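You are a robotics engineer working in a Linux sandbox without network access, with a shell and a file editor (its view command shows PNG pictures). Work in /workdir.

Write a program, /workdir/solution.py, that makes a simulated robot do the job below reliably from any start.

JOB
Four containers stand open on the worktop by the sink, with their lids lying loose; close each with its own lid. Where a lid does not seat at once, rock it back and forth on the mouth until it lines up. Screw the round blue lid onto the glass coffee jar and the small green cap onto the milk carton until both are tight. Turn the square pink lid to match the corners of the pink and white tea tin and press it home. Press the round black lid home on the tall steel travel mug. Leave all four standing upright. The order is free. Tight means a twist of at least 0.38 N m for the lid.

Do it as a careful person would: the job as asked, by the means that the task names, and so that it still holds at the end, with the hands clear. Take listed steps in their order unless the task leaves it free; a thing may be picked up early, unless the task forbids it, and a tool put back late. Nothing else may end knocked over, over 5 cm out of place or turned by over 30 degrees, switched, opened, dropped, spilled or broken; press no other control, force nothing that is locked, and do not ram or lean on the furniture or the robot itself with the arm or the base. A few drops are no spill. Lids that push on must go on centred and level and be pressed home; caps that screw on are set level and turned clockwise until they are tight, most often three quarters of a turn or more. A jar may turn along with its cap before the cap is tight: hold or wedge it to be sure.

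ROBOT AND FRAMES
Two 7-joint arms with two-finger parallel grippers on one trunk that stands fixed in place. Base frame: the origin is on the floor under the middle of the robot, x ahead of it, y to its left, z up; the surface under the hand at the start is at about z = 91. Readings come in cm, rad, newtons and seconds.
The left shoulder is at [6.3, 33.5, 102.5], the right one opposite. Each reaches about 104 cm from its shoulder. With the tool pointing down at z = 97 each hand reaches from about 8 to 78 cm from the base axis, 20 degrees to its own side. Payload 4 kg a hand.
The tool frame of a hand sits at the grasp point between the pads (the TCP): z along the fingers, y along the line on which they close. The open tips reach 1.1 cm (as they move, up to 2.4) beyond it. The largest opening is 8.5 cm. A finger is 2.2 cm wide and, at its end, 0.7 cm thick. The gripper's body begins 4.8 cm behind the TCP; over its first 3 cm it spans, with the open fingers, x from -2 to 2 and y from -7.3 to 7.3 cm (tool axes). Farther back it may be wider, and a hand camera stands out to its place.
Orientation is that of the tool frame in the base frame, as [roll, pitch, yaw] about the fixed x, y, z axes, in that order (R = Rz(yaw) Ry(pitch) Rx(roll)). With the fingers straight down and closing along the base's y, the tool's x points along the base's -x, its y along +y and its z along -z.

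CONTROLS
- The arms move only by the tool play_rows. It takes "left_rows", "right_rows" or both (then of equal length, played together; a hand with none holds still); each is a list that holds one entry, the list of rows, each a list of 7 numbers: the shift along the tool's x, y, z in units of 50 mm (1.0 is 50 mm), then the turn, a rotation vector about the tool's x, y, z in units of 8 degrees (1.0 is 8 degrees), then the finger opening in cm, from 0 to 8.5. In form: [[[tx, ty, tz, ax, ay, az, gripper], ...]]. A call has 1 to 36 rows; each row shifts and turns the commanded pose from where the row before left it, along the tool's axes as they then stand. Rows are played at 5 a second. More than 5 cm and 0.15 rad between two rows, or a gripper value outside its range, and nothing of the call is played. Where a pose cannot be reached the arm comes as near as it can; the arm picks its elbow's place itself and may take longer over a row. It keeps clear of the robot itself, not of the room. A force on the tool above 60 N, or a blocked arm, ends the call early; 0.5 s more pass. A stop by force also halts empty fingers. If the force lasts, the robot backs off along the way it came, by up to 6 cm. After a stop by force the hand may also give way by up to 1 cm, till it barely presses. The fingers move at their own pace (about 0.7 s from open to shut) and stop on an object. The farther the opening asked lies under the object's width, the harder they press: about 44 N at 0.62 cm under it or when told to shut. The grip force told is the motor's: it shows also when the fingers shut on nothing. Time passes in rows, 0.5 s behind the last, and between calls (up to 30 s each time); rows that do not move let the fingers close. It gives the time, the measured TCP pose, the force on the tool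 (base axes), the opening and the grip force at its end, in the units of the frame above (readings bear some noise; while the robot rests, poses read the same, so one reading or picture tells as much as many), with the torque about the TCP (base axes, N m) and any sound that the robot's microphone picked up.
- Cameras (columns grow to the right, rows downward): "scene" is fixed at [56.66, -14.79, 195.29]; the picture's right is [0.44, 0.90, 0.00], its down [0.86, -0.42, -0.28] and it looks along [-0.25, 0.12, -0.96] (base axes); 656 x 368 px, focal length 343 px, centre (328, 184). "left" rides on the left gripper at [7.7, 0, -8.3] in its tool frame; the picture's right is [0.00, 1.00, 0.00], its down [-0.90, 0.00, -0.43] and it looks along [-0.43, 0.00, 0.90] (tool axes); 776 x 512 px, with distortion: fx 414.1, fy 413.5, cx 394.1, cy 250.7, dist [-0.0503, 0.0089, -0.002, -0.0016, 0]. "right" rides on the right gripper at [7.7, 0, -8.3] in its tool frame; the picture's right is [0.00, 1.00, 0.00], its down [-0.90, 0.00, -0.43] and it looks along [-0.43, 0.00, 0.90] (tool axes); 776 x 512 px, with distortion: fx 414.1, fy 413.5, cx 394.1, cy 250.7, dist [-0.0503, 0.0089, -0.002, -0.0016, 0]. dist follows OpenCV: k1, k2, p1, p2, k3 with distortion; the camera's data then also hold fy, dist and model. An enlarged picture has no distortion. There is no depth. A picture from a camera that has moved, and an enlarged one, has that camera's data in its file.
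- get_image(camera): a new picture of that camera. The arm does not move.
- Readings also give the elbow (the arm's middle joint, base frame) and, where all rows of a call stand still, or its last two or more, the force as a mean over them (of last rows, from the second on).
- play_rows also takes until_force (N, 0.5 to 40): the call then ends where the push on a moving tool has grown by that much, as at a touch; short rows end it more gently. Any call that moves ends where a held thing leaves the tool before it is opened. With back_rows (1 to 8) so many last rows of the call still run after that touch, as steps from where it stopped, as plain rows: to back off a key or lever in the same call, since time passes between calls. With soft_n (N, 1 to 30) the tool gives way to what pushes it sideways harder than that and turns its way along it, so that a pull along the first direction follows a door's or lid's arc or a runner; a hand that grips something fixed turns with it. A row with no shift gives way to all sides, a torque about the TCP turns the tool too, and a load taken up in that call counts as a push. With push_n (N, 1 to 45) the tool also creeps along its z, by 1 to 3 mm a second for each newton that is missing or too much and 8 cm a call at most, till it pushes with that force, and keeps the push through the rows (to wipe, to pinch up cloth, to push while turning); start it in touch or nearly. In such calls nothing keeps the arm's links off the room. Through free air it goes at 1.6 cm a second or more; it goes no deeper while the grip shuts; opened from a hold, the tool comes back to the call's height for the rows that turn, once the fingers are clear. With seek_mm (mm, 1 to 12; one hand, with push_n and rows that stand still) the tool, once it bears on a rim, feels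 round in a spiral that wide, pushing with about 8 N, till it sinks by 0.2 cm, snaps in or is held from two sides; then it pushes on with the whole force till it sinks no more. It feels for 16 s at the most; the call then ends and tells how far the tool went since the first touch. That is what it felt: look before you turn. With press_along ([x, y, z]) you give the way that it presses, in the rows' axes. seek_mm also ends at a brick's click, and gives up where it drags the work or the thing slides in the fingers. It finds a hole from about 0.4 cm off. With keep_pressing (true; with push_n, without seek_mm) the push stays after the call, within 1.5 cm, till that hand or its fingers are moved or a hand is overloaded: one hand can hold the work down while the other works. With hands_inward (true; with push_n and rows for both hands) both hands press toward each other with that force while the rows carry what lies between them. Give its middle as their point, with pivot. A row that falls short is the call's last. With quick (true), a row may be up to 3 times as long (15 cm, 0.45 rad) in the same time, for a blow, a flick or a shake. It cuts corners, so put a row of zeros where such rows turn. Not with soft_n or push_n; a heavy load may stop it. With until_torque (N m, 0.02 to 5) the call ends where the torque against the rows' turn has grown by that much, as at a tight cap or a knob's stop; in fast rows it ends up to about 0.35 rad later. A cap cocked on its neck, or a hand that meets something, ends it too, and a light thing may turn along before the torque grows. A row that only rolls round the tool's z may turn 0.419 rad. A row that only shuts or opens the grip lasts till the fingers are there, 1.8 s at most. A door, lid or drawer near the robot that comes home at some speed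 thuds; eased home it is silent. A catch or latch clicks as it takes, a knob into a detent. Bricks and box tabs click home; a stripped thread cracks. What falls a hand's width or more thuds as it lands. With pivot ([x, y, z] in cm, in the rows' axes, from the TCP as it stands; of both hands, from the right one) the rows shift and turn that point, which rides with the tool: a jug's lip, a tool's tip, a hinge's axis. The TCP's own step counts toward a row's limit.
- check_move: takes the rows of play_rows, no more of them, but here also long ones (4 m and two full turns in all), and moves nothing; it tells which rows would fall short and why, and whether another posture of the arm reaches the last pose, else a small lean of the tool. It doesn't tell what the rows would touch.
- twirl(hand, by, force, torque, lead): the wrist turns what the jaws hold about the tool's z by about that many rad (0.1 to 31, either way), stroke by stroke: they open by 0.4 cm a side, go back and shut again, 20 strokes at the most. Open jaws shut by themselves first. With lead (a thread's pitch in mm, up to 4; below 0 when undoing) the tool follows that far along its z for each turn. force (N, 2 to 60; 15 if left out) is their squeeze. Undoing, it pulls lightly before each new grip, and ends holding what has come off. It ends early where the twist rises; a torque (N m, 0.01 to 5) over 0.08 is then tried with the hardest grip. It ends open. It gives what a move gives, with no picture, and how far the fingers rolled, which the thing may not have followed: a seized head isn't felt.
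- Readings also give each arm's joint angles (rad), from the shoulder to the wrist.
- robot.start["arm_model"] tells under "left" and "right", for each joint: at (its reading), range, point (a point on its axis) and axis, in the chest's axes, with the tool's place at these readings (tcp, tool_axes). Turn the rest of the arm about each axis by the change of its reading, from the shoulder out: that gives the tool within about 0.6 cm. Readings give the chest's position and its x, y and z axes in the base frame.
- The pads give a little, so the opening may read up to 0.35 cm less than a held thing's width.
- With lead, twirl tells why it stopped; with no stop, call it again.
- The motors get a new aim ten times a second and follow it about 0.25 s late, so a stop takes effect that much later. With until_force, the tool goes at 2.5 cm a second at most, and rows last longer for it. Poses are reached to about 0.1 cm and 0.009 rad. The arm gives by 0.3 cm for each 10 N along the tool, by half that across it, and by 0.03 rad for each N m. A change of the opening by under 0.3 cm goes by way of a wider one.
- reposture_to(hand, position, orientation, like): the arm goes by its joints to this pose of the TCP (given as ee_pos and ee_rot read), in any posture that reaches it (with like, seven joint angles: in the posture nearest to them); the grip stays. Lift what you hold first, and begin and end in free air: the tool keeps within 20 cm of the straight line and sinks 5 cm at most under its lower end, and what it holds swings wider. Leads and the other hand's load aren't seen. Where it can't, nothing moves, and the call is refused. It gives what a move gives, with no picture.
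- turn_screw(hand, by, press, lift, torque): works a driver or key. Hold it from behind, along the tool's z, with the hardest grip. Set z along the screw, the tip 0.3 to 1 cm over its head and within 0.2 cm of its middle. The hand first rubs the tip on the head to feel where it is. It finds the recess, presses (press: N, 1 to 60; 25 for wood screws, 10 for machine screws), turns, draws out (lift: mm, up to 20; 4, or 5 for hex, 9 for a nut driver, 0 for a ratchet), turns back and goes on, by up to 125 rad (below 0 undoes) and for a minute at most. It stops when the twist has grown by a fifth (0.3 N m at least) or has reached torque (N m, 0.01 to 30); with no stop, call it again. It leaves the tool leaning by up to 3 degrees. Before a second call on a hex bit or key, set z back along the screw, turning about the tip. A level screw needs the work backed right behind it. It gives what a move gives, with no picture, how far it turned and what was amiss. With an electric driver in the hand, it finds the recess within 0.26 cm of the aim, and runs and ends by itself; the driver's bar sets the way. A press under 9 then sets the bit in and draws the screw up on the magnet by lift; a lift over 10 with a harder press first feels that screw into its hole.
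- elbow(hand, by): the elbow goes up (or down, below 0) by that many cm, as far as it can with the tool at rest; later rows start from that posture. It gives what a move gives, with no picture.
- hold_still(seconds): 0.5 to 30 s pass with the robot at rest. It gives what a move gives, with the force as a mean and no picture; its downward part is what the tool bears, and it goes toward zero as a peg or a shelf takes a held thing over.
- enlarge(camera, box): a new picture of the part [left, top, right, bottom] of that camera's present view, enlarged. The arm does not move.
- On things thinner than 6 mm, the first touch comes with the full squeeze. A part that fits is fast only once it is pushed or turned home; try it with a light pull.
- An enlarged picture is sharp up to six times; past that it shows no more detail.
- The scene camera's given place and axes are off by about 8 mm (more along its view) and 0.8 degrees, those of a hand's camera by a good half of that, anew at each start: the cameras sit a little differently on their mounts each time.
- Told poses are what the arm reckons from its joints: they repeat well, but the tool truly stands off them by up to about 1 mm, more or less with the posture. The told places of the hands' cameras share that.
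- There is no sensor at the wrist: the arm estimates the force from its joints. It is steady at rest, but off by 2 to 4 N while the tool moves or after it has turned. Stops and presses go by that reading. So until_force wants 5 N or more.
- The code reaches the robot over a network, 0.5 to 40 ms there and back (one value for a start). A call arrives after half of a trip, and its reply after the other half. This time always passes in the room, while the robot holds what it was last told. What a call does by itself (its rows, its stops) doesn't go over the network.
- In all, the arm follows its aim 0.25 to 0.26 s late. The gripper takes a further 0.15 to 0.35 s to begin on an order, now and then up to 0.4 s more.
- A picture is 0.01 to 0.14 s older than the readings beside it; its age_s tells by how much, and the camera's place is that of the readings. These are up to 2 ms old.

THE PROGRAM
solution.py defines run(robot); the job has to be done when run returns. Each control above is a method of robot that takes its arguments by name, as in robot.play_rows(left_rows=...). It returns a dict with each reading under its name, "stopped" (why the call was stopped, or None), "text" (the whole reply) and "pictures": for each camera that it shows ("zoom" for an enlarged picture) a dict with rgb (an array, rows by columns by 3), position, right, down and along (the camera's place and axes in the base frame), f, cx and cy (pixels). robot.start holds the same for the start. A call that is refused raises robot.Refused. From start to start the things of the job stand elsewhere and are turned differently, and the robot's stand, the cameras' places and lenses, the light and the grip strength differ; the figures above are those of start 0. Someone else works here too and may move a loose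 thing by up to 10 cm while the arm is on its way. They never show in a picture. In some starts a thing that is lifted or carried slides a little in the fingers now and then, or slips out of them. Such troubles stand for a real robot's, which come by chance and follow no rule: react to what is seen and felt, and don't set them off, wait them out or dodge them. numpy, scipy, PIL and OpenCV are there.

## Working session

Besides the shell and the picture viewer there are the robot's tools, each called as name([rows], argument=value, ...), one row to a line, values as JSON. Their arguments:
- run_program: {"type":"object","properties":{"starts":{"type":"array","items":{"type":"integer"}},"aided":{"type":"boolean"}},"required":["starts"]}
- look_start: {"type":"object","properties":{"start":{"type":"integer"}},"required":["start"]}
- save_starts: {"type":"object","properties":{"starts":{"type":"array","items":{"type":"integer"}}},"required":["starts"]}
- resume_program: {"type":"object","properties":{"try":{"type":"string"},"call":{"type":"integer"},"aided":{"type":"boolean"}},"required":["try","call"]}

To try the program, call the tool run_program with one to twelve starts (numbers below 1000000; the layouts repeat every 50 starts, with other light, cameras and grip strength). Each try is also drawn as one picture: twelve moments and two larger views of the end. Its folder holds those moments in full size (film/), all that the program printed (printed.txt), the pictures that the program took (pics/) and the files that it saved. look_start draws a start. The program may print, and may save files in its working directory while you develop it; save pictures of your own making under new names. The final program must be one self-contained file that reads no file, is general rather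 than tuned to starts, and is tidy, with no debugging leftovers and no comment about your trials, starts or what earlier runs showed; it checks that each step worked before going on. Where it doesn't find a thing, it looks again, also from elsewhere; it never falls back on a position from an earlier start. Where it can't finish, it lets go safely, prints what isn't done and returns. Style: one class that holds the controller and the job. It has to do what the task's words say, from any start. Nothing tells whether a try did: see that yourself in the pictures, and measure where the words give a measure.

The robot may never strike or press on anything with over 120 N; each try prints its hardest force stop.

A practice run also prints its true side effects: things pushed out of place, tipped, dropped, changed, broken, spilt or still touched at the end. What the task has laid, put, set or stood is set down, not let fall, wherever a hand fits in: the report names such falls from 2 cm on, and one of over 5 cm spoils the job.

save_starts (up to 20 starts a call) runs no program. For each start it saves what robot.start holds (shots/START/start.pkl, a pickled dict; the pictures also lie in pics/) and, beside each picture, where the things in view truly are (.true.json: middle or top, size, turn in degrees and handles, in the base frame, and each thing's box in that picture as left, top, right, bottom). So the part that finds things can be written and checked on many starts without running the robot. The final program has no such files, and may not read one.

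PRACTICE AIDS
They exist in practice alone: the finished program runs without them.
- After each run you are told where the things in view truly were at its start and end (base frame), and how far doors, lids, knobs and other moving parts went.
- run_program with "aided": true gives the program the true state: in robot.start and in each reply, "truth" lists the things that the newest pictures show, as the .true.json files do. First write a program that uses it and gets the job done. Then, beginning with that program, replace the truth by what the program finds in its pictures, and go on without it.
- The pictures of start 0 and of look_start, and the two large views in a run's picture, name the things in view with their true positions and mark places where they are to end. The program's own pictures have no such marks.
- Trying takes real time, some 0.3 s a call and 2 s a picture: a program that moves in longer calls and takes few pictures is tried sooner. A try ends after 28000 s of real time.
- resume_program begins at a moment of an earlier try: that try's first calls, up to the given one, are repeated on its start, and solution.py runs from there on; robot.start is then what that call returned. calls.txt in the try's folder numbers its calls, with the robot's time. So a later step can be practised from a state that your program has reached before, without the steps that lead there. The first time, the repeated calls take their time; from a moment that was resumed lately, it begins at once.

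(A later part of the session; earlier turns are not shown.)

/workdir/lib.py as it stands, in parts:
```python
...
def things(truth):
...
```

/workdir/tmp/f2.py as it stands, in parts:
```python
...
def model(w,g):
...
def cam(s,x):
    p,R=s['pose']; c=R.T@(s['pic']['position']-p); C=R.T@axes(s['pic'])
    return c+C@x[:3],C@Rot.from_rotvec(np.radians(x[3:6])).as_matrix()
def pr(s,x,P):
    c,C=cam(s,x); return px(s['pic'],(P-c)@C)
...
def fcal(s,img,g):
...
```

View /workdir/tmp/a.png

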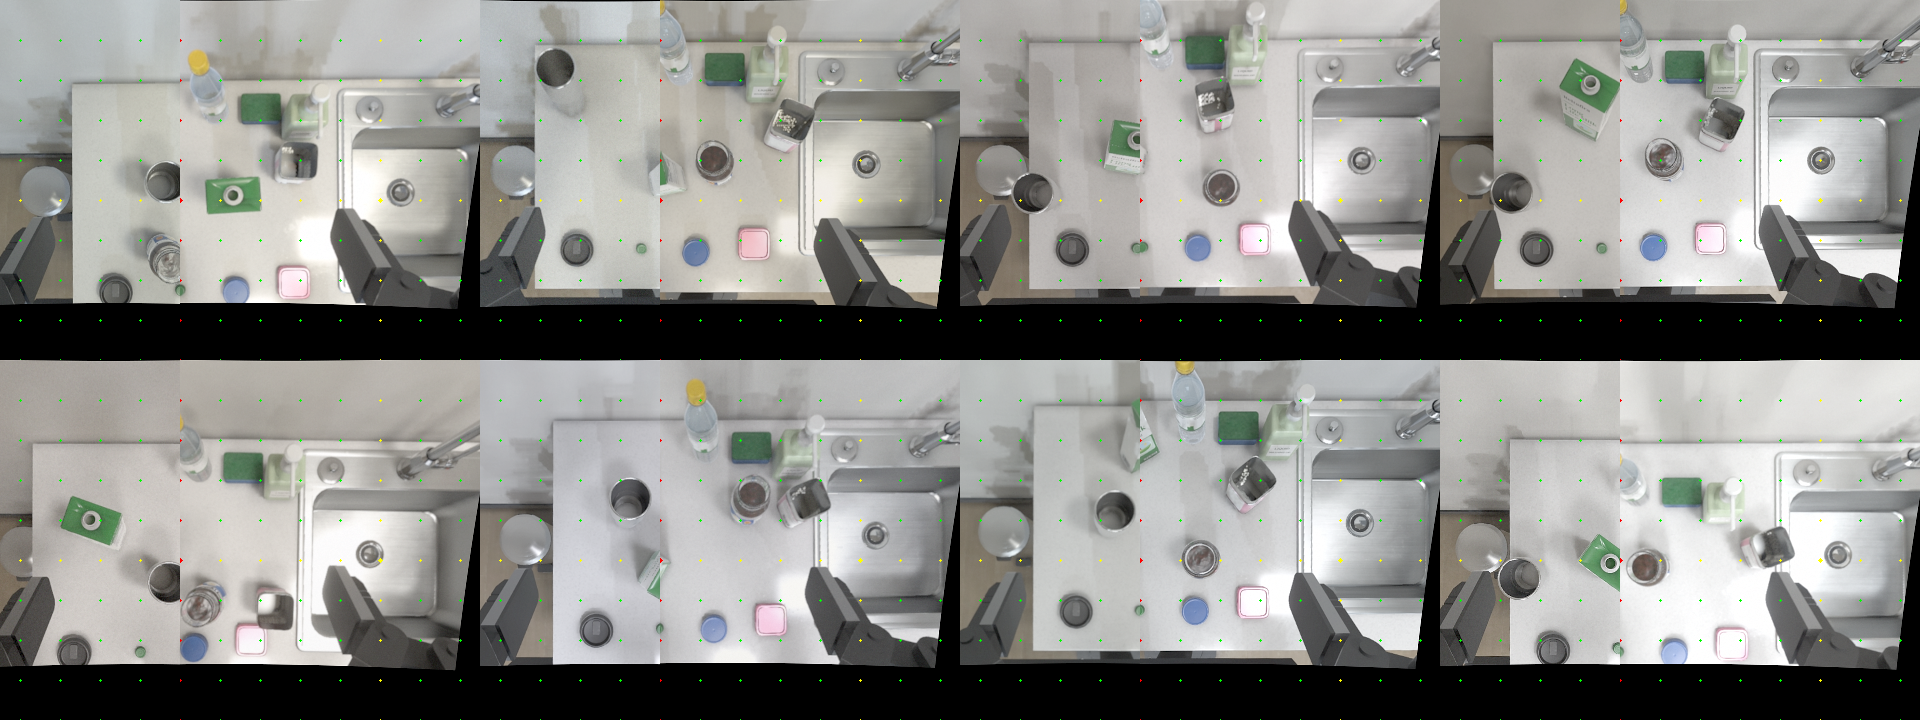

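View /workdir/tmp/b.png

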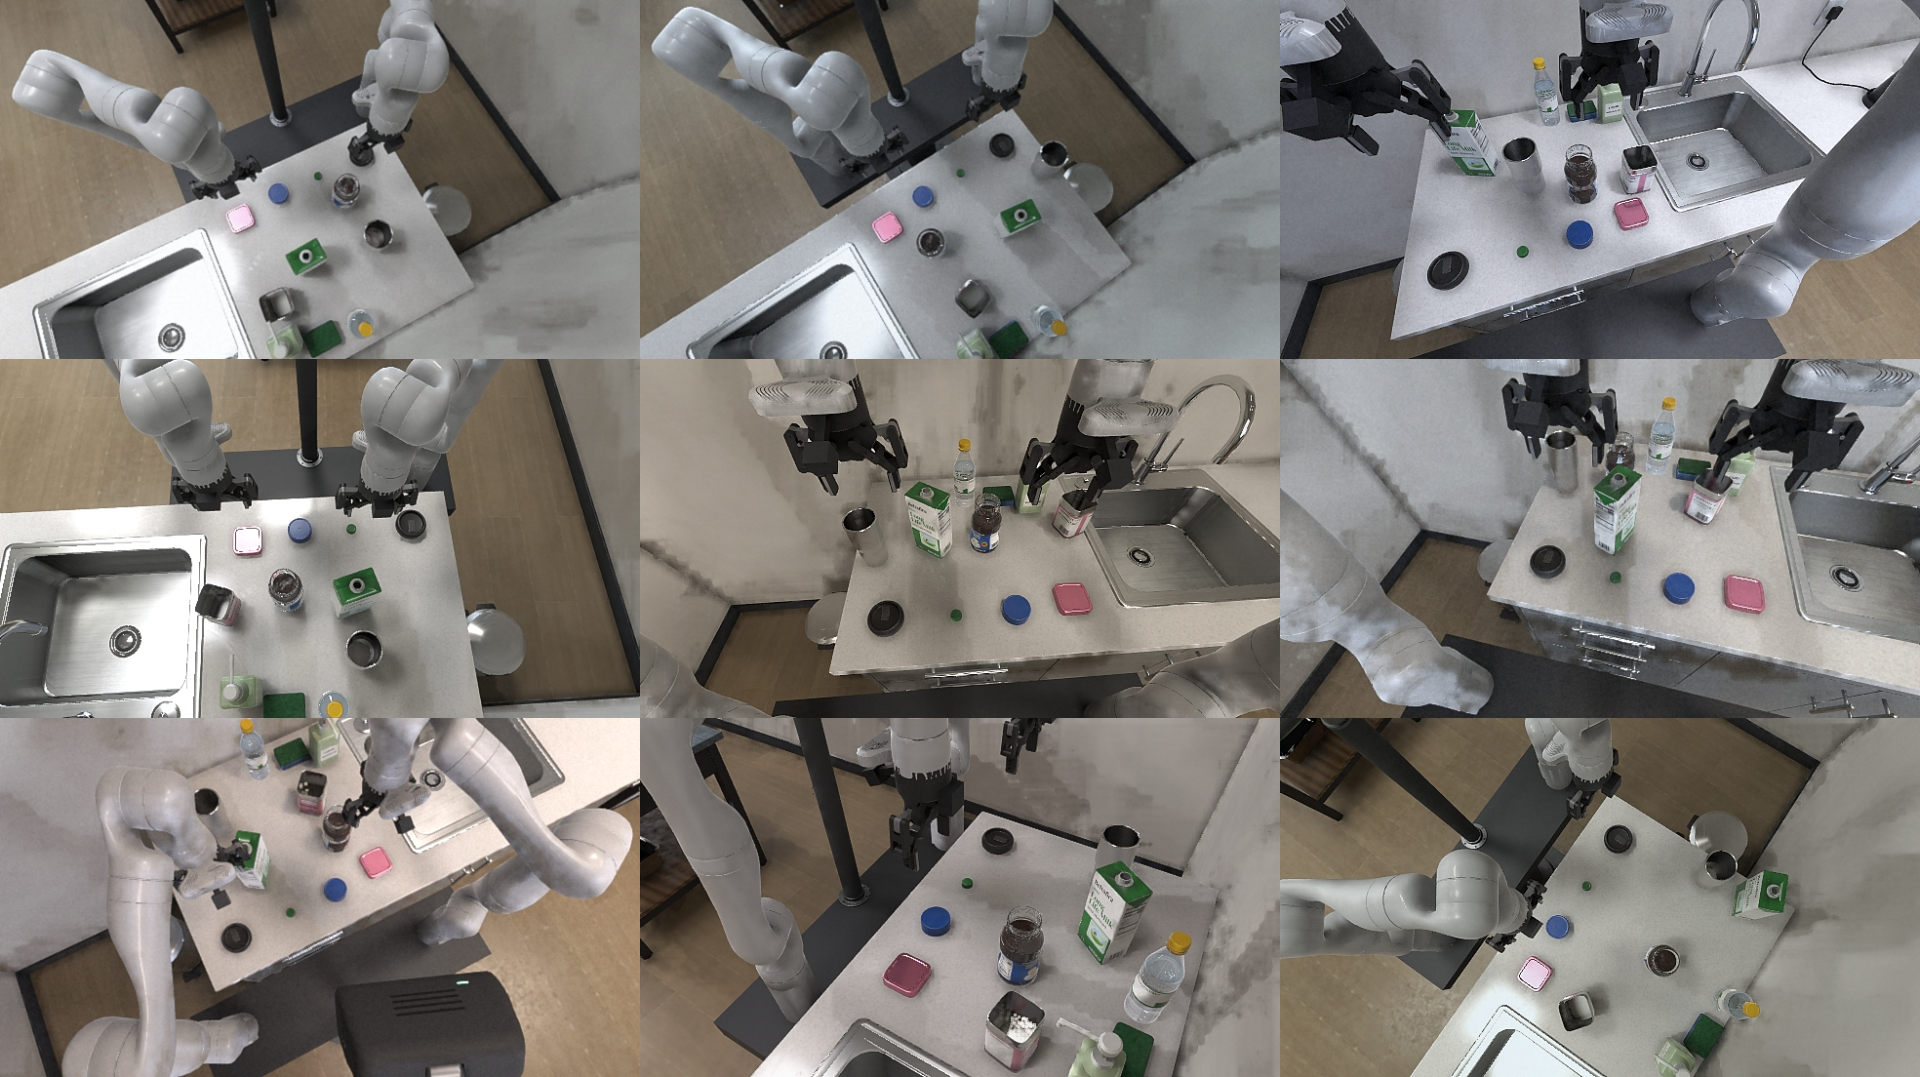

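```bash
mkdir -p /workdir/src && cd /workdir && cat > src/a_head.py <<'E'
"""Close four containers, each with its own lid.

The hand cameras find the things. One hand sets a lid on its mouth; a push-on lid is then pressed
home, a screw lid is turned tight while the other hand holds the container.

Lengths are in cm, angles in degrees. A place is [x, y, z, yaw] of the middle of a thing's foot.
A pose is [x, y, z, heading, lean, bank] of a TCP: the heading is the side that the hand's camera is
on, the lean tips the fingers toward that side, and the bank tips the line on which they close.
"""
import itertools
from types import SimpleNamespace

import cv2
import numpy as np
from scipy.ndimage import gaussian_filter1d, map_coordinates
from scipy.optimize import least_squares
from scipy.spatial.transform import Rotation

TABLE_Z = 91.0
TRAVEL_Z = 120.0
WIDE = 8.5
SIDES = {'left': 1, 'right': -1}
OTHER = {'left': 'right', 'right': 'left'}
PARKED = {hand: np.array([28.0, 50.0 * side, 124.0, 0.0, 10.0, 0.0]) for hand, side in SIDES.items()}

CONTAINER_OF = {'pink': 'tin', 'black': 'mug', 'blue': 'jar', 'green': 'carton'}

# Each thing as an upright box with rounded corners: half length, half width, corner radius, height.
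BULK = {
    'pink': (4.1, 4.1, 1.5, 1.8), 'black': (4.1, 4.1, 4.1, 3.0), 'blue': (3.3, 3.3, 3.3, 2.6),
    'green': (1.35, 1.35, 1.35, 1.1), 'tin': (3.7, 3.7, 1.2, 11.3), 'mug': (4.0, 4.0, 4.0, 15.3),
    'jar': (4.0, 4.0, 4.0, 16.3), 'carton': (4.5, 3.05, 0.0, 20.3), 'soap': (3.2, 3.8, 1.0, 20.5),
    'bottle': (3.2, 3.2, 3.2, 21.6),
}

# Height of the fingertips over a lid's foot while they hold it.
GRIP_RISE = {'pink': 0.3, 'black': 1.0, 'blue': 0.4, 'green': 0.2}

# How far a lid's foot lies under the rim once it is seated, and once it is home.
SEATED = {'pink': 1.1, 'black': 0.5, 'blue': 1.95, 'green': 0.5}
HOME = {'pink': 1.5, 'black': 0.8, 'blue': 2.25, 'green': 0.75}
E
cat > src/b_arm.py <<'E'


# ---------------------------------------------------------------- poses and arm geometry

def tool_axes(pose):
    """The tool's axes, as columns, for one pose or a stack of them."""
    turn = Rotation.from_euler('ZXY', pose[..., [3, 5, 4]] * [1, 1, -1], degrees=True)
    return turn.as_matrix() * [1, -1, -1]


def pose_of(position, axes, heading):
    """The pose of a tool frame, with its heading wound as near as may be to the given one."""
    turn, bank, lean = Rotation.from_matrix(axes * [1, -1, -1]).as_euler('ZXY', degrees=True)
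    return np.r_[position, heading + wrapped(turn - heading), -lean, bank]


def wrapped(angle, period=360):
    return (angle + period / 2) % period - period / 2


def shifted(pose, offset):
    """The pose moved by an offset in its own axes."""
    moved = np.array(pose, float)
    moved[..., :3] += np.einsum('...ij,...j->...i', tool_axes(moved), offset)
    return moved


def raised(pose, by):
    return pose + np.array([0, 0, by, 0, 0, 0])


def aloft(pose):
    """The pose lifted to where the hand passes over everything on the worktop."""
    high = np.array(pose, float)
    high[..., 2] = np.maximum(high[..., 2], TRAVEL_Z)
    return high


def posed(point, heading, lean, offset):
    """The pose with this heading and lean that has its tool point `offset` at `point`."""
    return shifted(np.stack(np.broadcast_arrays(*point[:3], heading, lean, 0), -1), -np.asarray(offset))


def swung(pose, centre, by):
    """The pose turned clockwise about the upright line through `centre`."""
    turned = np.array(pose, float)
    arm = (turned[..., 0] - centre[0] + 1j * (turned[..., 1] - centre[1])) * np.exp(-1j * np.radians(by))
    turned[..., 0], turned[..., 1] = centre[0] + arm.real, centre[1] + arm.imag
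    turned[..., 3] -= by
    return turned


def tip_reach(opening):
    """How far the fingertips stand beyond the TCP."""
    return np.sqrt(5.715 ** 2 - (opening / 2 - 0.54) ** 2) - 3.25


def point_under_tips(opening, lean, gap):
    """The tool point that lies `gap` under the lowest part of the leaning fingertips."""
    sin, cos = np.sin(np.radians(lean)), np.cos(np.radians(lean))
    across = -0.77 * np.clip(np.divide(lean, 30), -1, 1)
    drop = gap + (1.1 - abs(across)) * abs(sin)
    return np.stack([across - drop * sin, 0 * sin, tip_reach(opening) + drop * cos], -1)


def grip_point(lid, lean):
    """Where the foot of a held lid belongs, in the tool's axes."""
    return point_under_tips(2 * BULK[lid][0], lean, GRIP_RISE[lid])


def sight_point(distance):
    """A tool point that the camera sees past whatever the fingers hold."""
    return np.array([7.7, 0, -8.3]) + np.multiply.outer(distance, [-0.14, 0, 0.99])


def arm_frames(arm, joints):
    """TCPs, tool axes, joint points and joint axes for a stack of joint readings."""
    turn = np.tile(np.eye(3), (len(joints), 1, 1))
    shift = np.tile(arm.chest, (len(joints), 1))
    points, axes = [], []
    for point, axis, angle in zip(arm.point, arm.axis, (joints - arm.at).T[:, :, None, None]):
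        points.append(turn @ point + shift)
        axes.append(turn @ axis)
        cross = np.cross(np.eye(3), axis / np.linalg.norm(axis))
        turn = turn @ (np.eye(3) + np.sin(angle) * cross + (1 - np.cos(angle)) * (cross @ cross))
        shift = points[-1] - turn @ point
    return turn @ arm.tcp + shift, turn @ arm.tool_axes.T, np.stack(points, 1), np.stack(axes, 1)


def follow(arm, joints, position, axes):
    """Least joint motion to nearby tool frames: the new joints, what is still missing, and the joint points."""
    for _ in range(3):
        tcp, now, points, spins = arm_frames(arm, joints)
        miss = np.c_[(position - tcp) / 30, np.cross(now, axes, axis=1).sum(2) / 2]
        rates = np.concatenate([np.cross(spins, tcp[:, None] - points) / 30, spins], 2)
        step = rates @ np.linalg.solve(rates.transpose(0, 2, 1) @ rates + 1e-3 * np.eye(6), miss[..., None])
        joints = np.clip(joints + step[..., 0], *arm.range.T)
    return joints, 30 * np.linalg.norm(miss, axis=1), points


def hand_balls(opening, load=None):
    """Balls [x, y, z, radius] in the tool's axes: those meant to touch the work, and the rest of the hand."""
    half, tip = opening / 2, tip_reach(opening)
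    pads = [(0, side * (half + 0.4), tip - back, 1.2) for side in (1, -1) for back in (1.0, 2.8)]
    body = [(0, 0, -10.5, 3.9), (0, 0, -14, 4.0), (0, 0, -18, 4.3), (0, 0, -22, 4.6), (0, 0, -26.5, 4.8),
            (0, 0, -31, 5.5), (8.3, 0, -9.5, 2.1), (5.7, 0, -15, 2.7), (-3.6, 0, -9.7, 2.3)]
    for side in (1, -1):
        body += [(0, side * (half + 1.2), tip - 4.9, 2.0), (0, side * (4.4 + 0.18 * half), tip - 8.5, 2.1),
                 (0, side * 1.8, -7.2, 2.4), (5.5, side * 3, -15, 2.6)]
    return np.array(pads), np.array(body)


def link_balls(points):
    """Balls along the upper arm and the forearm, for stacks of joint points."""
    shoulder, elbow, wrist = points[:, 1], points[:, 3], points[:, 5]
    centres = np.concatenate([np.linspace(elbow, shoulder, 6)[:4], np.linspace(elbow, wrist, 6)[1:5]])
    return np.concatenate([centres, np.full((*centres.shape[:2], 1), 5.8)], 2).transpose(1, 0, 2)


def carried(balls, position, axes):
    """Balls given in a stack of frames, in the base frame."""
    centres = position[:, None] + balls[:, :3] @ axes.transpose(0, 2, 1)
    return np.concatenate([centres, np.broadcast_to(balls[:, 3:], (*centres.shape[:2], 1))], 2)


def outline(half_x, half_y, corner, count):
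    """Points evenly along a rounded rectangle, and their outward normals."""
    angles = np.linspace(0.001, 2 * np.pi + 0.001, 241)
    normals = np.c_[np.cos(angles), np.sin(angles)]
    points = np.sign(normals) * [half_x - corner, half_y - corner] + corner * normals
    along = np.r_[0, np.cumsum(np.linalg.norm(np.diff(points, axis=0), axis=1))]
    even = (np.arange(count) + 0.5) * along[-1] / count
    both = np.stack([np.interp(even, along, column) for column in np.c_[points, normals].T], 1)
    return both[:, :2], both[:, 2:]


def lid_balls(lid):
    half, _, corner, height = BULK[lid]
    ball = height / 2
    ring = outline(half - ball, half - ball, corner - ball, 12)[0]
    return np.c_[ring, np.full((12, 2), ball)]


def box_gap(balls, boxes):
    """Least gap between each set of balls and the boxes [x, y, yaw, half x, half y, corner, bottom, top]."""
    gap = np.full(len(balls), 99.0)
    for x, y, yaw, half_x, half_y, corner, bottom, top in boxes:
        flat = (balls[..., 0] - x + 1j * (balls[..., 1] - y)) * np.exp(-1j * np.radians(yaw))
        aside = np.hypot(np.maximum(abs(flat.real) - half_x + corner, 0),
                         np.maximum(abs(flat.imag) - half_y + corner, 0)) - corner
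        above = np.maximum(balls[..., 2] - top, bottom - balls[..., 2])
        gap = np.minimum(gap, (np.hypot(np.maximum(aside, 0), np.maximum(above, 0)) - balls[..., 3]).min(1))
    return gap


def ball_gap(balls, others):
    """Least gap between each set of balls and one other set."""
    centres, rest = balls[..., :3], others[:, :3]
    squares = (centres ** 2).sum(-1)[..., None] + (rest ** 2).sum(-1) - 2 * centres @ rest.T
    return (np.sqrt(np.maximum(squares, 0)) - balls[..., 3:] - others[:, 3]).min((-1, -2))


def choices(*values):
    """Every combination of the values, as one array for each."""
    return np.array(list(itertools.product(*values)), float).T


def stage(pose, opening, near=(), load=None, about=None):
    """A leg of a planned motion.

    `near` names the things that the pads may touch on it, `load` is a held lid with its grip point,
    and `about` is the centre of a leg that swings rather than goes straight.
    """
    return SimpleNamespace(pose=pose, opening=opening, near=near, load=load, about=about)
E
cat > src/d_plan.py <<'E'


class LidCloser:
    """The controller of both arms and the job that they do."""

    # ------------------------------------------------------------ planning

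    def boxes(self, names):
        """The named things as boxes."""
        boxes = []
        for name in names:
            x, y, z, yaw = self.places[name]
            half_x, half_y, corner, height = BULK[name]
            boxes.append((x, y, yaw, half_x, half_y, corner, z, z + height))
            if name == 'soap':
                boxes.append((x - 3.7, y, 0, 3.8, 0.8, 0.5, z + 17, z + 20))
        return boxes

    def fixtures(self):
        """The two walls, the tap and the robot's own posts, as boxes."""
        back, left = self.corner
        return [(back + 49, 0, 0, 50, 200, 0, 0, 300), (0, left + 105, 0, 200, 50, 0, 0, 300),
                (back - 13, left - 93, 0, 14, 6, 2, 0, 135), (-2, 0, 0, 8, 8, 8, 0, 200),
                (6, 33, 0, 7, 7, 7, 0, 108), (6, -33, 0, 7, 7, 7, 0, 108)]

    def arm_balls(self, hand, joints=None):
        """A whole arm as balls, where it is now or at the given joint readings."""
        joints = self.joints(hand) if joints is None else joints
        tcp, axes, points, _ = arm_frames(self.arms[hand], joints[None])
        return np.concatenate([carried(np.vstack(hand_balls(WIDE)), tcp, axes), link_balls(points)], 1)[0]

    def rehearse(self, hand, stages, start=None):
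        """Follow many variants of a motion on the arm model.

        Gives the cost of each (infinite where it is out of reach or touches something) and the joint
        readings at the end of each stage. `start` is a stack of poses with their joint readings.
        """
        arm, count = self.arms[hand], max(len(np.atleast_2d(leg.pose)) for leg in stages)
        pose, joints = start or (self.pose(hand), self.joints(hand))
        pose, joints = pose + np.zeros((count, 6)), joints + np.zeros((count, 7))
        other = self.arm_balls(OTHER[hand])
        room, slack, travel, ends = np.full(count, 9.0), np.ones(count), np.zeros(count), []
        live = np.arange(count)
        for leg in stages:
            goal = leg.pose + np.zeros((count, 6))
            pads, body = hand_balls(leg.opening)
            near = self.boxes(name for name in self.places if name in leg.near)
            far = self.boxes(name for name in self.places if name not in leg.near) + self.fixtures()
            low = min(pose[:, 2].min(), goal[:, 2].min()) < TRAVEL_Z
            steps = 1 + int((abs(goal - pose)[live] / ([2.5 if low else 5] * 3 + [12] * 3)).max(initial=0))
            for part in np.arange(1, steps + 1) / steps:
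                if not len(live):
                    break
                change = (goal - pose)[live] * part
                now = pose[live] + change if leg.about is None else swung(pose[live], leg.about, -change[:, 3])
                axes = tool_axes(now)
                moved, miss, points = follow(arm, joints[live], now[:, :3], axes)
                travel[live] += np.linalg.norm(moved - joints[live], axis=1)
                joints[live] = moved
                tips = carried(pads, now[:, :3], axes)
                rest = np.concatenate([carried(body, now[:, :3], axes), link_balls(points)], 1)
                if leg.load:
                    foot = shifted(now, (leg.load[1] + np.zeros((count, 3)))[live]) * [1, 1, 1, 1, 0, 0]
                    load = carried(lid_balls(leg.load[0]), foot[:, :3], tool_axes(foot) * [1, -1, -1])
                    tips = np.concatenate([tips, load], 1)
                whole = np.concatenate([tips, rest], 1)
                room[live] = np.min([room[live], box_gap(whole, far), ball_gap(whole, other) - 0.5,
                                     2 * ((rest[..., 2] - rest[..., 3]).min(1) - TABLE_Z - 0.3)], 0)
                free = np.minimum(moved - arm.range[:, 0] - [0, 0, 0, 0.2, 0, 0, 0], arm.range[:, 1] - moved)
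                slack[live] = np.minimum(slack[live], free.min(1))
                live = live[(miss < 0.3) & (room[live] > 0.3) & (slack[live] > 0.03) & (box_gap(rest, near) > 0)]
            pose = goal
            ends.append(joints.copy())
        cost = np.full(count, np.inf)
        cost[live] = 5 * np.exp(-room[live] / 1.2) + 3 * np.exp(-slack[live] / 0.15) + 0.05 * travel[live]
        return cost, ends

    def plan_set(self, lid, hands):
        """Ways to pick a lid up and set it on its container, the best first."""
        place, ways = self.places[lid], []
        headings = place[3] % 90 + np.arange(-270, 181, 90) if lid == 'pink' else np.arange(-180, 181, 15)
        lean, heading = choices([0, 12, 22, 32, 42, 52], headings)
        grip = posed(place, heading, lean, grip_point(lid, lean))
        before, opening = shifted(grip, [0, 0, -6]), self.loose(lid)
        for hand in hands:
            cost, ends = self.rehearse(hand, [
                stage(aloft(before), WIDE), stage(before, WIDE), stage(grip, opening, [lid]),
                stage(aloft(grip), opening, [lid])])
            best = [min(np.flatnonzero(lean == value), key=cost.__getitem__) for value in np.unique(lean)]
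            best = np.array([index for index in best if np.isfinite(cost[index])])
            if len(best):
                for way in self.plan_put(hand, lid, grip_point(lid, lean[best]), aloft(grip[best]), ends[-1][best]):
                    index = best[way.index]
                    ways.append(SimpleNamespace(hand=hand, heading=heading[index], lean=lean[index], put=way,
                                                cost=way.cost + cost[index] + (lean[index] / 40) ** 2))
        return sorted(ways, key=lambda way: way.cost)

    def plan_put(self, hand, lid, feet, poses, joints):
        """Ways to bring a lid onto its container, from several poses that hold it by the tool points `feet`."""
        container = CONTAINER_OF[lid]
        mouth, opening = self.mouth(container), self.loose(lid)
        headings = mouth[3] % 90 + np.arange(-270, 181, 90) if lid == 'pink' else np.arange(-150, 151, 15)
        index, heading, distance, swing = choices(range(len(poses)), headings, [20, 25, 31],
                                                  [100, 40] if lid in ('blue', 'green') else [0])
        index = index.astype(int)
        lean, load, near = poses[index, 4], (lid, feet[index]), [lid, container]
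        look = posed(mouth, heading, lean, sight_point(distance))
        hover = raised(posed(mouth, heading, lean, feet[index]), 1.0)
        seat = raised(hover, -1.0 - HOME[lid])
        turned = swung(seat, mouth, swing)
        cost, _ = self.rehearse(hand, [
            stage(aloft(look), opening, [lid], load), stage(look, opening, [lid], load),
            stage(hover, opening, near, load), stage(seat, opening, near, load),
            stage(turned, opening, near, about=mouth), stage(seat, opening, near, about=mouth),
            stage(raised(seat, 4), opening, near)], (poses[index], joints[index]))
        cost += 0.06 * (distance - 20) - 0.006 * swing + np.where(look[:, 2] > hover[:, 2] + 1, 0, np.inf)
        return [SimpleNamespace(index=index[i], heading=heading[i], distance=distance[i], swing=swing[i],
                                cost=cost[i]) for i in np.argsort(cost) if np.isfinite(cost[i])]

    def hold_poses(self, container, heading, lean, height):
        """The pose that holds a container from the side, and the one from which the hand slides onto it."""
        ahead = np.stack(np.broadcast_arrays(np.cos(np.radians(heading)), np.sin(np.radians(heading)), 0, 0, 0, 0), -1)
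        ahead = ahead * np.sign(lean)[..., None]
        hold = posed([*self.places[container][:2], TABLE_Z + height], heading, lean, np.zeros(3))
        hold = hold - ahead * (2.9 if container == 'carton' else 0.0)
        return hold, hold - 6 * ahead

    def plan_tighten(self, lid):
        """Ways to hold a container with one hand so that the other can turn its lid, the best first."""
        container, ways = CONTAINER_OF[lid], []
        if container == 'jar':
            heading, lean, height = choices(np.arange(-150, 151, 10), [73, 80, 87], [7.2])
        else:
            heading, lean, height = choices(self.places[container][3] % 180 + np.arange(-360, 181, 180),
                                            [62, 75, 88, -75, -60, -48], [7.5, 10, 13, 16])
        hold, before = self.hold_poses(container, heading, lean, height)
        for hand in SIDES:
            cost, ends = self.rehearse(hand, [stage(aloft(before), WIDE), stage(before, WIDE, [container]),
                                              stage(hold, WIDE, [container, lid])])
            cost += 0.03 * height + 1.0 * (lean < 0)
            turns = self.plan_turn(OTHER[hand], lid)[:150]
            if not turns:
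                continue
            swept = np.array([turn.swept for turn in turns])
            for i in np.argsort(cost)[:30]:
                room = ball_gap(swept, self.arm_balls(hand, ends[-1][i])) - 0.5
                total = cost[i] + [turn.cost for turn in turns] + np.where(room > 0.5, 5 * np.exp(-room / 1.2), np.inf)
                if np.isfinite(total.min()):
                    ways.append(SimpleNamespace(hand=hand, heading=heading[i], lean=lean[i], height=height[i],
                                                cost=total.min(), turn=turns[total.argmin()], room=room[total.argmin()]))
        return sorted(ways, key=lambda way: way.cost)

    def plan_turn(self, hand, lid):
        """Ways to grip a lid that sits on its container and swing it clockwise, the best first."""
        place, opening, near = self.places[lid], self.loose(lid), [lid, CONTAINER_OF[lid]]
        lean, middle, swing = choices([0, 15, 28, 40, 52, 64, 76], np.arange(-140, 141, 20), [120, 80, 45])
        grip = posed(place, middle + swing / 2, lean, grip_point(lid, lean))
        before = raised(shifted(grip, [0, 0, -5]), 2)
        cost, ends = self.rehearse(hand, [
            stage(aloft(before), opening), stage(before, opening), stage(grip, opening, near),
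            *[stage(swung(grip, place, swing * part), opening, near, about=place) for part in (0.25, 0.5, 0.75, 1)]])
        cost += (lean / 55) ** 2 + 60 / swing
        swept = []
        for joints in ends:
            tcp, axes, points, _ = arm_frames(self.arms[hand], joints)
            swept += [carried(np.vstack(hand_balls(opening)), tcp, axes), link_balls(points)]
        swept = np.concatenate(swept, 1)
        return [SimpleNamespace(heading=grip[i, 3], lean=lean[i], swing=swing[i], cost=cost[i], swept=swept[i])
                for i in np.argsort(cost) if np.isfinite(cost[i])]

    def mouth(self, container):
        return self.places[container] + [0, 0, BULK[container][3], 0]

    @staticmethod
    def loose(lid):
        """The opening that just passes a lid."""
        return min(WIDE, 2 * BULK[lid][0] + 1.4)
E
cat > tmp/plantest.py <<'E'
import sys,pickle,time,glob
src=''.join(open(f'/workdir/src/{n}.py').read() for n in('a_head','b_arm','d_plan'))
exec(src)
st=pickle.load(open('/workdir/shots/0/start.pkl','rb'))
L=pickle.load(open('/workdir/tmp/layouts.pkl','rb'))
SO={0:(67.8,-29.2),1:(77.8,-24.9),2:(81.5,-25),3:(77.8,-25.8),6:(72.8,-32.5),8:(77.8,-33.3),10:(80.2,-25),19:(81.8,-20),4:(72.8,-25),13:(77.8,-28)}
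class T(LidCloser):
    def __init__(s):
        s.arms={h:SimpleNamespace(chest=np.array(st['chest position']),**{k:np.array(v) for k,v in st['arm_model'][h].items()}) for h in SIDES}
        s.q={}
        for h,sd in SIDES.items():
            q=np.array(st[h+'_joint angles'])[None]; p0=np.r_[st[h+'_ee_pos'],-180*sd*np.sign(q[0,6]),0,0]
            for u in np.linspace(0,1,40):
                p=(p0+(PARKED[h]-p0)*u)[None]; q,m,_=follow(s.arms[h],q,p[:,:3],tool_axes(p))
            s.q[h]=q[0]
    def pose(s,h): return PARKED[h]
    def joints(s,h): return s.q[h]
def layout(i):
    P={k:np.array([*L[i][k]['centre'][:2],91,L[i][k].get('yaw',0)]) for k in BULK if k in L[i]}
    x,y=P['pink'][:2]
    for k,d in(('blue',14),('green',28),('black',44)): P[k]=np.array([x-2,y+d,91,0])
    so=SO.get(i) or np.add(L[i]['washing-up liquid pump']['centre'][:2],(1.1,0))
    P['soap']=np.array([*so,91,0.]); P['bottle']=P['soap']+[4.2,20,0,0]
    return P,(x+50,y+55)
def f(w,*ks): return ' '.join(f'{getattr(w,k):.0f}' for k in ks)
def test(t,tag):
    o=[]; t0=time.time()
    for lid,c in CONTAINER_OF.items():
        w=t.plan_set(lid,SIDES)
        o.append(f"{lid[:3]} {w[0].hand[0]} {f(w[0],'lean','heading')}>{f(w[0].put,'heading','distance')} c{w[0].cost:.1f}" if w else lid+' NONE')
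        t.places[lid]=t.mouth(c)-[0,0,HOME[lid],0]
        if lid in('blue','green'):
            w=t.plan_tighten(lid)
            o.append(f"HOLD {w[0].hand[0]} {f(w[0],'heading','lean','height')} T {f(w[0].turn,'lean','heading','swing')} r{w[0].room:.1f} c{w[0].cost:.1f}" if w else 'HOLD NONE')
    print(tag,' | '.join(o),f'{time.time()-t0:.0f}s',flush=True)
if __name__=='__main__':
    t=T(); print(t.q)
    for i in range(20):
        t.places,t.corner=layout(i); test(t,i)
E
time python tmp/plantest.py
```

```text
{'left': array([-0.1725853 , -0.17885634,  0.46563612,  1.39043028, -0.02395788,
        1.77070353,  0.63093215]), 'right': array([ 0.45377212, -0.29823387,  0.80438627,  1.39758736,  0.15803826,
        1.78426349,  0.39241894])}
0 pin r 22 90>-4 31 c4.8 | bla l 12 -105>-45 20 c1.6 | blu r 12 90>75 20 c1.0 | HOLD r 90 87 7 T 15 -40 80 r2.6 c4.2 | gre r 22 75>60 20 c1.4 | HOLD r 93 75 16 T 28 -20 80 r3.2 c5.3 6s
1 pin r 32 90>-22 20 c4.0 | bla l 22 -75>-15 20 c2.1 | blu r 12 45>-30 20 c2.4 | HOLD r 70 87 7 T 28 -58 45 r2.4 c7.8 | gre r 22 60>45 20 c1.2 | HOLD l -78 75 8 T 28 80 80 r4.4 c3.5 5s
2 pin r 32 90>14 31 c3.8 | bla l 12 -45>-15 20 c1.1 | blu r 12 45>30 20 c0.9 | HOLD l -50 87 7 T 15 -18 45 r3.1 c4.4 | gre l 22 -60>-15 20 c1.3 | HOLD l -100 62 16 T 40 62 45 r3.1 c6.7 5s
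3 pin r 32 90>-25 31 c3.4 | bla l 12 -45>-30 20 c1.1 | blu r 22 45>30 20 c1.2 | HOLD l -40 87 7 T 15 -18 45 r3.9 c4.5 | gre l 32 -90>0 20 c1.7 | HOLD NONE 5s
4 pin r 12 90>-29 20 c1.7 | bla l 12 -75>-15 25 c1.8 | blu r 12 75>60 20 c1.0 | HOLD r 80 87 7 T 15 -60 80 r3.3 c5.3 | gre l 12 -75>0 20 c0.8 | HOLD NONE 6s
5 pin r 22 0>-2 20 c4.3 | bla l 12 -105>-60 20 c1.8 | blu r 22 30>45 20 c1.3 | HOLD NONE | gre l 12 -90>-15 20 c1.1 | HOLD NONE 6s
6 pin r 32 90>22 20 c2.9 | bla l 12 -60>-30 20 c1.6 | blu r 12 45>0 20 c1.4 | HOLD NONE | gre r 22 60>45 20 c1.1 | HOLD l -210 -48 8 T 15 80 80 r2.9 c5.4 6s
7 pin r 12 90>-18 20 c1.4 | bla l 12 -105>-30 20 c2.4 | blu r 12 60>30 20 c1.0 | HOLD NONE | gre l 12 -90>-15 20 c1.0 | HOLD l -74 62 16 T 28 102 45 r3.1 c4.2 6s
8 pin r 32 90>-51 25 c3.2 | bla l 22 -60>-30 20 c1.4 | blu r 22 45>45 20 c1.1 | HOLD l -80 87 7 T 15 -40 80 r2.5 c4.2 | gre l 42 -90>-15 20 c2.8 | HOLD l -59 62 16 T 64 62 45 r1.3 c10.5 5s
9 pin r 22 90>21 20 c2.1 | bla l 12 -105>-60 20 c1.4 | blu r 12 90>75 20 c1.4 | HOLD r 70 87 7 T 15 -78 45 r3.9 c4.9 | gre l 12 -90>-30 20 c1.1 | HOLD NONE 6s
10 pin r 12 0>27 20 c2.0 | bla l 22 -60>-45 20 c1.4 | blu l 32 -60>-15 20 c2.3 | HOLD l -90 87 7 T 40 62 45 r1.4 c6.2 | gre r 22 45>30 20 c1.4 | HOLD l -5 62 8 T 28 22 45 r2.7 c4.8 5s
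11 pin r 22 90>-30 20 c2.0 | bla l 12 -75>-15 20 c1.4 | blu l 22 -75>-15 20 c1.4 | HOLD NONE | gre r 32 60>60 20 c1.8 | HOLD l -203 -48 10 T 15 22 45 r2.6 c7.1 5s
12 pin r 12 90>49 20 c2.3 | bla l 12 -105>-30 20 c1.8 | blu r 12 45>30 20 c0.8 | HOLD r 90 87 7 T 15 -58 45 r3.9 c4.4 | gre l 12 -60>-15 20 c1.0 | HOLD l -215 -48 16 T 52 102 45 r1.2 c8.4 6s
13 pin r 12 90>-19 20 c1.9 | bla l 12 -30>-15 20 c1.1 | blu r 12 15>60 20 c1.6 | HOLD r 90 87 7 T 15 -40 80 r2.6 c3.9 | gre l 32 -75>-15 20 c3.3 | HOLD l -72 62 16 T 40 82 45 r2.6 c5.0 5s
14 pin r 22 90>-9 20 c2.9 | bla l 12 -105>-30 20 c1.7 | blu r 12 60>45 20 c0.9 | HOLD l -80 87 7 T 15 -40 80 r2.5 c4.7 | gre l 22 -105>-15 20 c1.4 | HOLD NONE 6s
15 pin r 32 90>-5 20 c2.1 | bla l 12 -75>-60 20 c1.5 | blu l 22 -75>-15 20 c1.8 | HOLD l -100 87 7 T 40 62 45 r2.0 c6.0 | gre l 22 -75>-45 20 c1.1 | HOLD r 203 -48 8 T 15 0 80 r2.9 c5.2 6s
16 pin r 32 90>46 20 c2.8 | bla l 12 -75>-15 20 c1.6 | blu r 12 45>30 20 c1.4 | HOLD r 40 87 7 T 28 -38 45 r0.6 c9.7 | gre l 22 -90>-15 20 c1.2 | HOLD r 11 62 8 T 28 20 80 r1.8 c4.5 5s
17 pin r 22 90>-45 20 c2.5 | bla l 12 -75>-45 20 c1.3 | blu r 22 45>45 20 c1.7 | HOLD r 100 87 7 T 15 -40 80 r3.3 c4.0 | gre l 32 -105>-15 20 c1.8 | HOLD NONE 5s
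18 pin r 12 90>7 20 c1.5 | bla l 22 -90>-15 20 c1.7 | blu l 22 -75>-15 20 c1.3 | HOLD r -20 80 7 T 15 2 45 r2.7 c5.7 | gre r 22 60>30 20 c1.3 | HOLD NONE 5s
19 pin r 22 0>52 20 c1.8 | bla l 12 -45>-15 20 c1.5 | blu r 22 45>45 20 c1.7 | HOLD r -20 87 7 T 28 2 45 r2.6 c5.9 | gre l 32 -90>15 20 c2.0 | HOLD l -68 75 8 T 64 62 45 r4.3 c8.2 5s
real	1m49.334s
user	1m46.759s
sys	0m2.680s
```

```bash
cd /workdir && cat > tmp/plandiag.py <<'E'
import sys; sys.path.insert(0,'/workdir/tmp')
from plantest import *
t=T()
for i,lid in[(3,'green'),(4,'green'),(5,'green'),(9,'green'),(14,'green'),(17,'green'),(18,'green'),(5,'blue'),(6,'blue'),(7,'blue'),(11,'blue')]:
    t.places,t.corner=layout(i)
    for l,c in CONTAINER_OF.items(): t.places[l]=t.mouth(c)-[0,0,HOME[l],0]
    container=CONTAINER_OF[lid]
    if container == 'jar': heading, lean, height = choices(np.arange(-150, 151, 10), [73, 80, 87], [7.2])
    else: heading, lean, height = choices(t.places[container][3] % 180 + np.arange(-360, 181, 180),[62, 75, 88, -75, -60, -48], [7.5, 10, 13, 16])
    hold,before=t.hold_poses(container,heading,lean,height)
    print('==',i,lid,t.places[container])
    for hand in SIDES:
        S=[stage(aloft(before), WIDE), stage(before, WIDE, [container]),stage(hold, WIDE, [container, lid])]
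        cost,ends=t.rehearse(hand,S)
        P=t.places; t.places={k:P[k] for k in(lid,container)}; c0,_=t.rehearse(hand,S); t.places=P
        turns=t.plan_turn(OTHER[hand],lid); sw=np.array([x.swept for x in turns])
        print(hand,'alone',np.isfinite(c0).sum(),sorted(set(heading[np.isfinite(c0)].astype(int).tolist())),'clutter',np.isfinite(cost).sum(),'turns',len(turns),[(int(heading[k]),int(lean[k]),int(height[k]),round(float(ball_gap(sw,t.arm_balls(hand,ends[-1][k])).max()),1)) for k in np.argsort(cost)[:6] if np.isfinite(cost[k]) and turns])
E
time python tmp/plandiag.py
```

```text
== 3 green [  69.3    8.8   91.  -120. ]
left alone 0 [] clutter 0 turns 12 []
right alone 12 [60] clutter 0 turns 32 []
== 4 green [48.5 18.9 91.  79. ]
left alone 0 [] clutter 0 turns 20 []
right alone 16 [-101, 79] clutter 0 turns 117 []
== 5 green [  57.1   18.6   91.  -110. ]
left alone 0 [] clutter 0 turns 12 []
right alone 12 [70] clutter 0 turns 62 []
== 9 green [  49.4    5.    91.  -126. ]
left alone 0 [] clutter 0 turns 45 []
right alone 8 [-126, 54, 234] clutter 0 turns 60 []
== 14 green [ 60.8   3.2  91.  -37. ]
left alone 8 [-37, 143] clutter 0 turns 24 []
right alone 8 [-37] clutter 0 turns 40 []
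== 17 green [  65.9    2.6   91.  -151. ]
left alone 4 [29] clutter 0 turns 21 []
right alone 12 [-151, 29] clutter 0 turns 35 []
== 18 green [ 62.1 -11.3  91.  100. ]
left alone 12 [-80] clutter 0 turns 46 []
right alone 1 [100] clutter 0 turns 23 []
== 5 blue [40.2 -7.8 91.  79. ]
left alone 9 [-120, -110, -100, -90, -80] clutter 0 turns 109 []
right alone 12 [80, 90, 100, 110, 140] clutter 0 turns 48 []
== 6 blue [  62.3  -22.3   91.  -135. ]
left alone 16 [-100, -90, -80, -70, -60, -50, -40] clutter 0 turns 56 []
right alone 21 [-60, -50, -40, -30, -20, 30, 40, 50, 60, 70] clutter 3 turns 12 [(-30, 73, 7, -0.7), (-20, 73, 7, -1.5), (-30, 80, 7, -0.3)]
== 7 blue [ 45.5  -7.7  91.  162. ]
left alone 13 [-120, -110, -100, -90, -80, -70] clutter 0 turns 110 []
right alone 11 [70, 80, 90, 100] clutter 0 turns 39 []
== 11 blue [ 62.3   9.8  91.  -64. ]
left alone 19 [-90, -80, -70, -60, -50, -40, -20, -10] clutter 0 turns 12 []
right alone 26 [-30, -20, -10, 0, 10, 20, 40, 60, 70, 80, 90, 100] clutter 0 turns 41 []
real	0m7.691s
user	0m7.633s
sys	0m0.212s
```

```bash
cd /workdir && cat > tmp/f4.py <<'E'
import sys,pickle,glob,time
sys.path.insert(0,'/workdir'); sys.path.insert(0,'/workdir/tmp')
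from f2 import *
g0=np.array([0,0,0.0,-0.127,0.026,-0.077,0.0])
X=[]
for i in range(20):
    st=pickle.load(open(f'shots/{i}/start.pkl','rb'))
    for h in('left','right'):
        s=dict(pic=st['pictures'][h],pose=(np.array(st[h+'_ee_pos']),Rot.from_euler('xyz',st[h+'_ee_rot']).as_matrix()))
        x,(m,n,w,I)=fcal(s,s['pic']['rgb'].mean(2),g0); r=((pr(s,x,model(8.52,g0)[0])-m)*n).sum(1)
        c,C=cam(s,x); c0=cam(s,0*x)[0]
        X.append(np.r_[c-c0,x[3:]]); print(i,h,c0,X[-1],np.median(abs(r)).round(2))
print(np.mean(X,0),np.std(X,0))
E
python tmp/f4.py | tail -24
```

```text
8 right [ 7.71  0.12 -8.2 ] [-0.199  0.15   1.056  0.236  0.577  0.498] 0.25
9 left [ 7.627  0.081 -8.335] [-0.327 -0.476 -0.073  0.062  0.131  0.03 ] 0.26
9 right [ 7.71   0.148 -8.22 ] [ 0.104  0.104 -0.541  0.373  0.088  0.341] 0.14
10 left [ 7.63  -0.128 -8.35 ] [-0.308  0.417  0.285  0.409 -0.35  -0.015] 0.29
10 right [ 7.55 -0.05 -8.22] [ 0.097 -0.001 -0.119 -0.498  0.313 -0.492] 0.19
11 left [ 7.73  0.16 -8.36] [-0.27  -0.28  -0.283 -0.038 -0.378 -0.388] 0.14
11 right [ 7.844  0.046 -8.176] [ 0.106  0.447 -0.609 -0.352  0.167 -0.381] 0.21
12 left [ 7.51   0.058 -8.39 ] [ 0.14  -0.137  0.264 -0.036  0.454 -0.324] 0.16
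12 right [ 7.632  0.191 -8.141] [-0.562 -0.143 -0.191  0.511  0.349 -0.067] 0.16
13 left [ 7.85 -0.07 -8.38] [-0.087  0.119 -0.26   0.115  0.11   0.054] 0.25
13 right [ 7.73  -0.135 -8.161] [-0.137  0.212 -0.602 -0.079  0.042  0.184] 0.18
14 left [ 7.7  -0.16 -8.38] [ 0.456  0.352 -0.393 -0.232  0.184 -0.16 ] 0.29
14 right [ 7.58  -0.148 -8.16 ] [ 0.674 -0.073 -0.593 -0.129  0.128  0.198] 0.19
15 left [ 7.76  -0.062 -8.35 ] [ 0.491  0.386 -0.366 -0.119  0.332  0.194] 0.2
15 right [ 7.71  -0.138 -8.22 ] [-0.35  -0.034 -0.344  0.2   -0.093 -0.318] 0.18
16 left [ 7.74   0.157 -8.32 ] [-0.004  0.194  0.462 -0.427  0.115  0.163] 0.24
16 right [ 7.82   0.031 -8.17 ] [-0.154 -0.562 -0.122 -0.614  0.152  0.467] 0.23
17 left [ 7.54   0.009 -8.35 ] [ 0.329  0.184  0.341 -0.505  0.566  0.078] 0.25
17 right [ 7.569  0.136 -8.18 ] [-0.063 -0.255 -0.227  0.3   -0.093 -0.158] 0.19
18 left [ 7.79  -0.124 -8.35 ] [-0.913  0.297  0.756  0.485 -0.302 -0.115] 0.29
18 right [ 7.694 -0.183 -8.185] [-0.185  0.418  0.156 -0.524 -0.222 -0.274] 0.23
19 left [ 7.67  -0.132 -8.35 ] [ 0.366 -0.145 -0.26  -0.374 -0.467  0.007] 0.18
19 right [ 7.76 -0.1  -8.13] [-0.366  0.808 -0.837 -0.255  0.254 -0.242] 0.2
[-0.062  0.028 -0.178 -0.125  0.079 -0.007] [0.381 0.331 0.485 0.35  0.285 0.294]
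```

```bash
cd /workdir && python - <<'E'
import sys,pickle,glob
sys.path.insert(0,'/workdir')
from lib import *; from vis import *
np.set_printoptions(precision=2,suppress=True,linewidth=200)
for f in sorted(glob.glob('runs/012*/shots.pkl'))[:5]+['runs/002_start0/shots.pkl']:
    S=pickle.load(open(f,'rb'))
    for h in('left','right'):
        print(f[9:17],h,*[s['pose'][1].T@(s['pic']['position']-s['pose'][0]) for s in S if s['cam']==h])
for i in range(8):
    st=pickle.load(open(f'shots/{i}/start.pkl','rb'))
    for h in('left','right'):
        R=Rot.from_euler('xyz',st[h+'_ee_rot']).as_matrix(); m=np.array(st['arm_model'][h]['tcp'])+st['chest position']
        print(i,h,st[h+'_ee_pos'],m,R.T@(st['pictures'][h]['position']-st[h+'_ee_pos']),st['chest position'])
E
```

```text
start100 left [ 7.55  0.07 -8.36] [ 7.8  -0.01 -8.28] [ 7.71 -0.15 -8.34] [ 7.81 -0.07 -8.27]
start100 right [ 7.63  0.12 -8.2 ] [ 7.65 -0.13 -8.2 ] [ 7.71  0.03 -8.12] [ 7.69 -0.1  -8.18]
start101 left [ 7.86 -0.08 -8.36] [ 7.61  0.07 -8.44] [ 7.73  0.16 -8.35] [ 7.63  0.09 -8.42]
start101 right [ 7.76 -0.16 -8.16] [ 7.58  0.15 -8.22] [ 7.46  0.   -8.32] [ 7.53  0.17 -8.24]
start102 left [ 7.65  0.12 -8.34] [ 7.72 -0.11 -8.34] [ 7.66 -0.07 -8.41] [ 7.69 -0.13 -8.34]
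start102 right [ 7.74  0.12 -8.22] [ 7.58 -0.1  -8.26] [ 7.68 -0.07 -8.19] [ 7.62 -0.11 -8.22]
start103 left [ 7.61 -0.12 -8.39] [ 7.78  0.1  -8.31] [ 7.79 -0.03 -8.21] [ 7.8   0.09 -8.27]
start103 right [ 7.58 -0.03 -8.18] [ 7.7   0.04 -8.15] [ 7.61  0.15 -8.22] [ 7.73  0.11 -8.12]
start105 left [ 7.8   0.05 -8.34] [ 7.57 -0.02 -8.4 ] [ 7.66  0.12 -8.41] [ 7.62 -0.02 -8.43]
start105 right [ 7.84 -0.06 -8.2 ] [ 7.54  0.12 -8.29] [ 7.52 -0.08 -8.28] [ 7.51 -0.03 -8.28]
start0/s left
start0/s right [ 7.76 -0.11 -8.22] [ 7.73 -0.12 -8.21] [ 7.76 -0.14 -8.2 ] [ 7.71 -0.09 -8.21] [ 7.74 -0.11 -8.22] [ 7.74 -0.11 -8.22] [ 7.74 -0.1  -8.17] [ 7.74 -0.1  -8.17] [ 7.75 -0.13 -8.19] [ 7.75 -0.13 -8.19]
0 left [35.85, 11.36, 122.41] [ 35.87  11.37 122.43] [ 7.81 -0.02 -8.35] [0.01, 0.01, 102.5]
0 right [30.14, -22.58, 122.35] [ 30.14 -22.57 122.37] [ 7.76 -0.13 -8.21] [0.01, 0.01, 102.5]
1 left [34.48, 15.03, 122.41] [ 34.48  15.04 122.4 ] [ 7.82  0.03 -8.35] [0.0, 0.0, 102.48]
1 right [31.97, -19.84, 122.41] [ 31.97 -19.85 122.41] [ 7.81 -0.1  -8.2 ] [0.0, 0.0, 102.48]
2 left [36.14, 10.33, 122.41] [ 36.15  10.33 122.41] [ 8.02  0.06 -8.24] [0.0, 0.01, 102.47]
2 right [32.92, -18.23, 122.47] [ 32.9  -18.25 122.46] [ 7.85 -0.04 -8.16] [0.0, 0.01, 102.47]
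3 left [34.84, 14.18, 122.39] [ 34.87  14.18 122.41] [ 7.62  0.16 -8.3 ] [0.03, -0.01, 102.48]
3 right [33.01, -18.06, 122.36] [ 33.04 -18.07 122.36] [ 7.75  0.15 -8.2 ] [0.03, -0.01, 102.48]
4 left [35.3, 13.01, 122.39] [ 35.31  13.01 122.38] [ 7.55  0.   -8.37] [0.02, -0.0, 102.47]
4 right [34.45, -15.14, 122.39] [ 34.46 -15.14 122.38] [ 7.58  0.11 -8.17] [0.02, -0.0, 102.47]
5 left [34.05, 16.24, 124.88] [ 34.04  16.24 124.9 ] [ 7.77  0.12 -8.37] [-0.0, 0.0, 102.49]
5 right [35.36, -12.83, 122.41] [ 35.36 -12.83 122.44] [ 7.83  0.06 -8.22] [-0.0, 0.0, 102.49]
6 left [36.6, 8.66, 122.4] [ 36.59   8.62 122.38] [ 7.81 -0.06 -8.36] [0.0, -0.02, 102.46]
6 right [30.41, -22.25, 122.44] [ 30.38 -22.28 122.42] [ 7.79 -0.12 -8.18] [0.0, -0.02, 102.46]
7 left [35.98, 11.12, 122.39] [ 35.99  11.13 122.35] [ 7.79 -0.13 -8.33] [0.01, 0.01, 102.47]
7 right [33.06, -17.92, 122.39] [ 33.09 -17.91 122.38] [ 7.62 -0.18 -8.18] [0.01, 0.01, 102.47]
```

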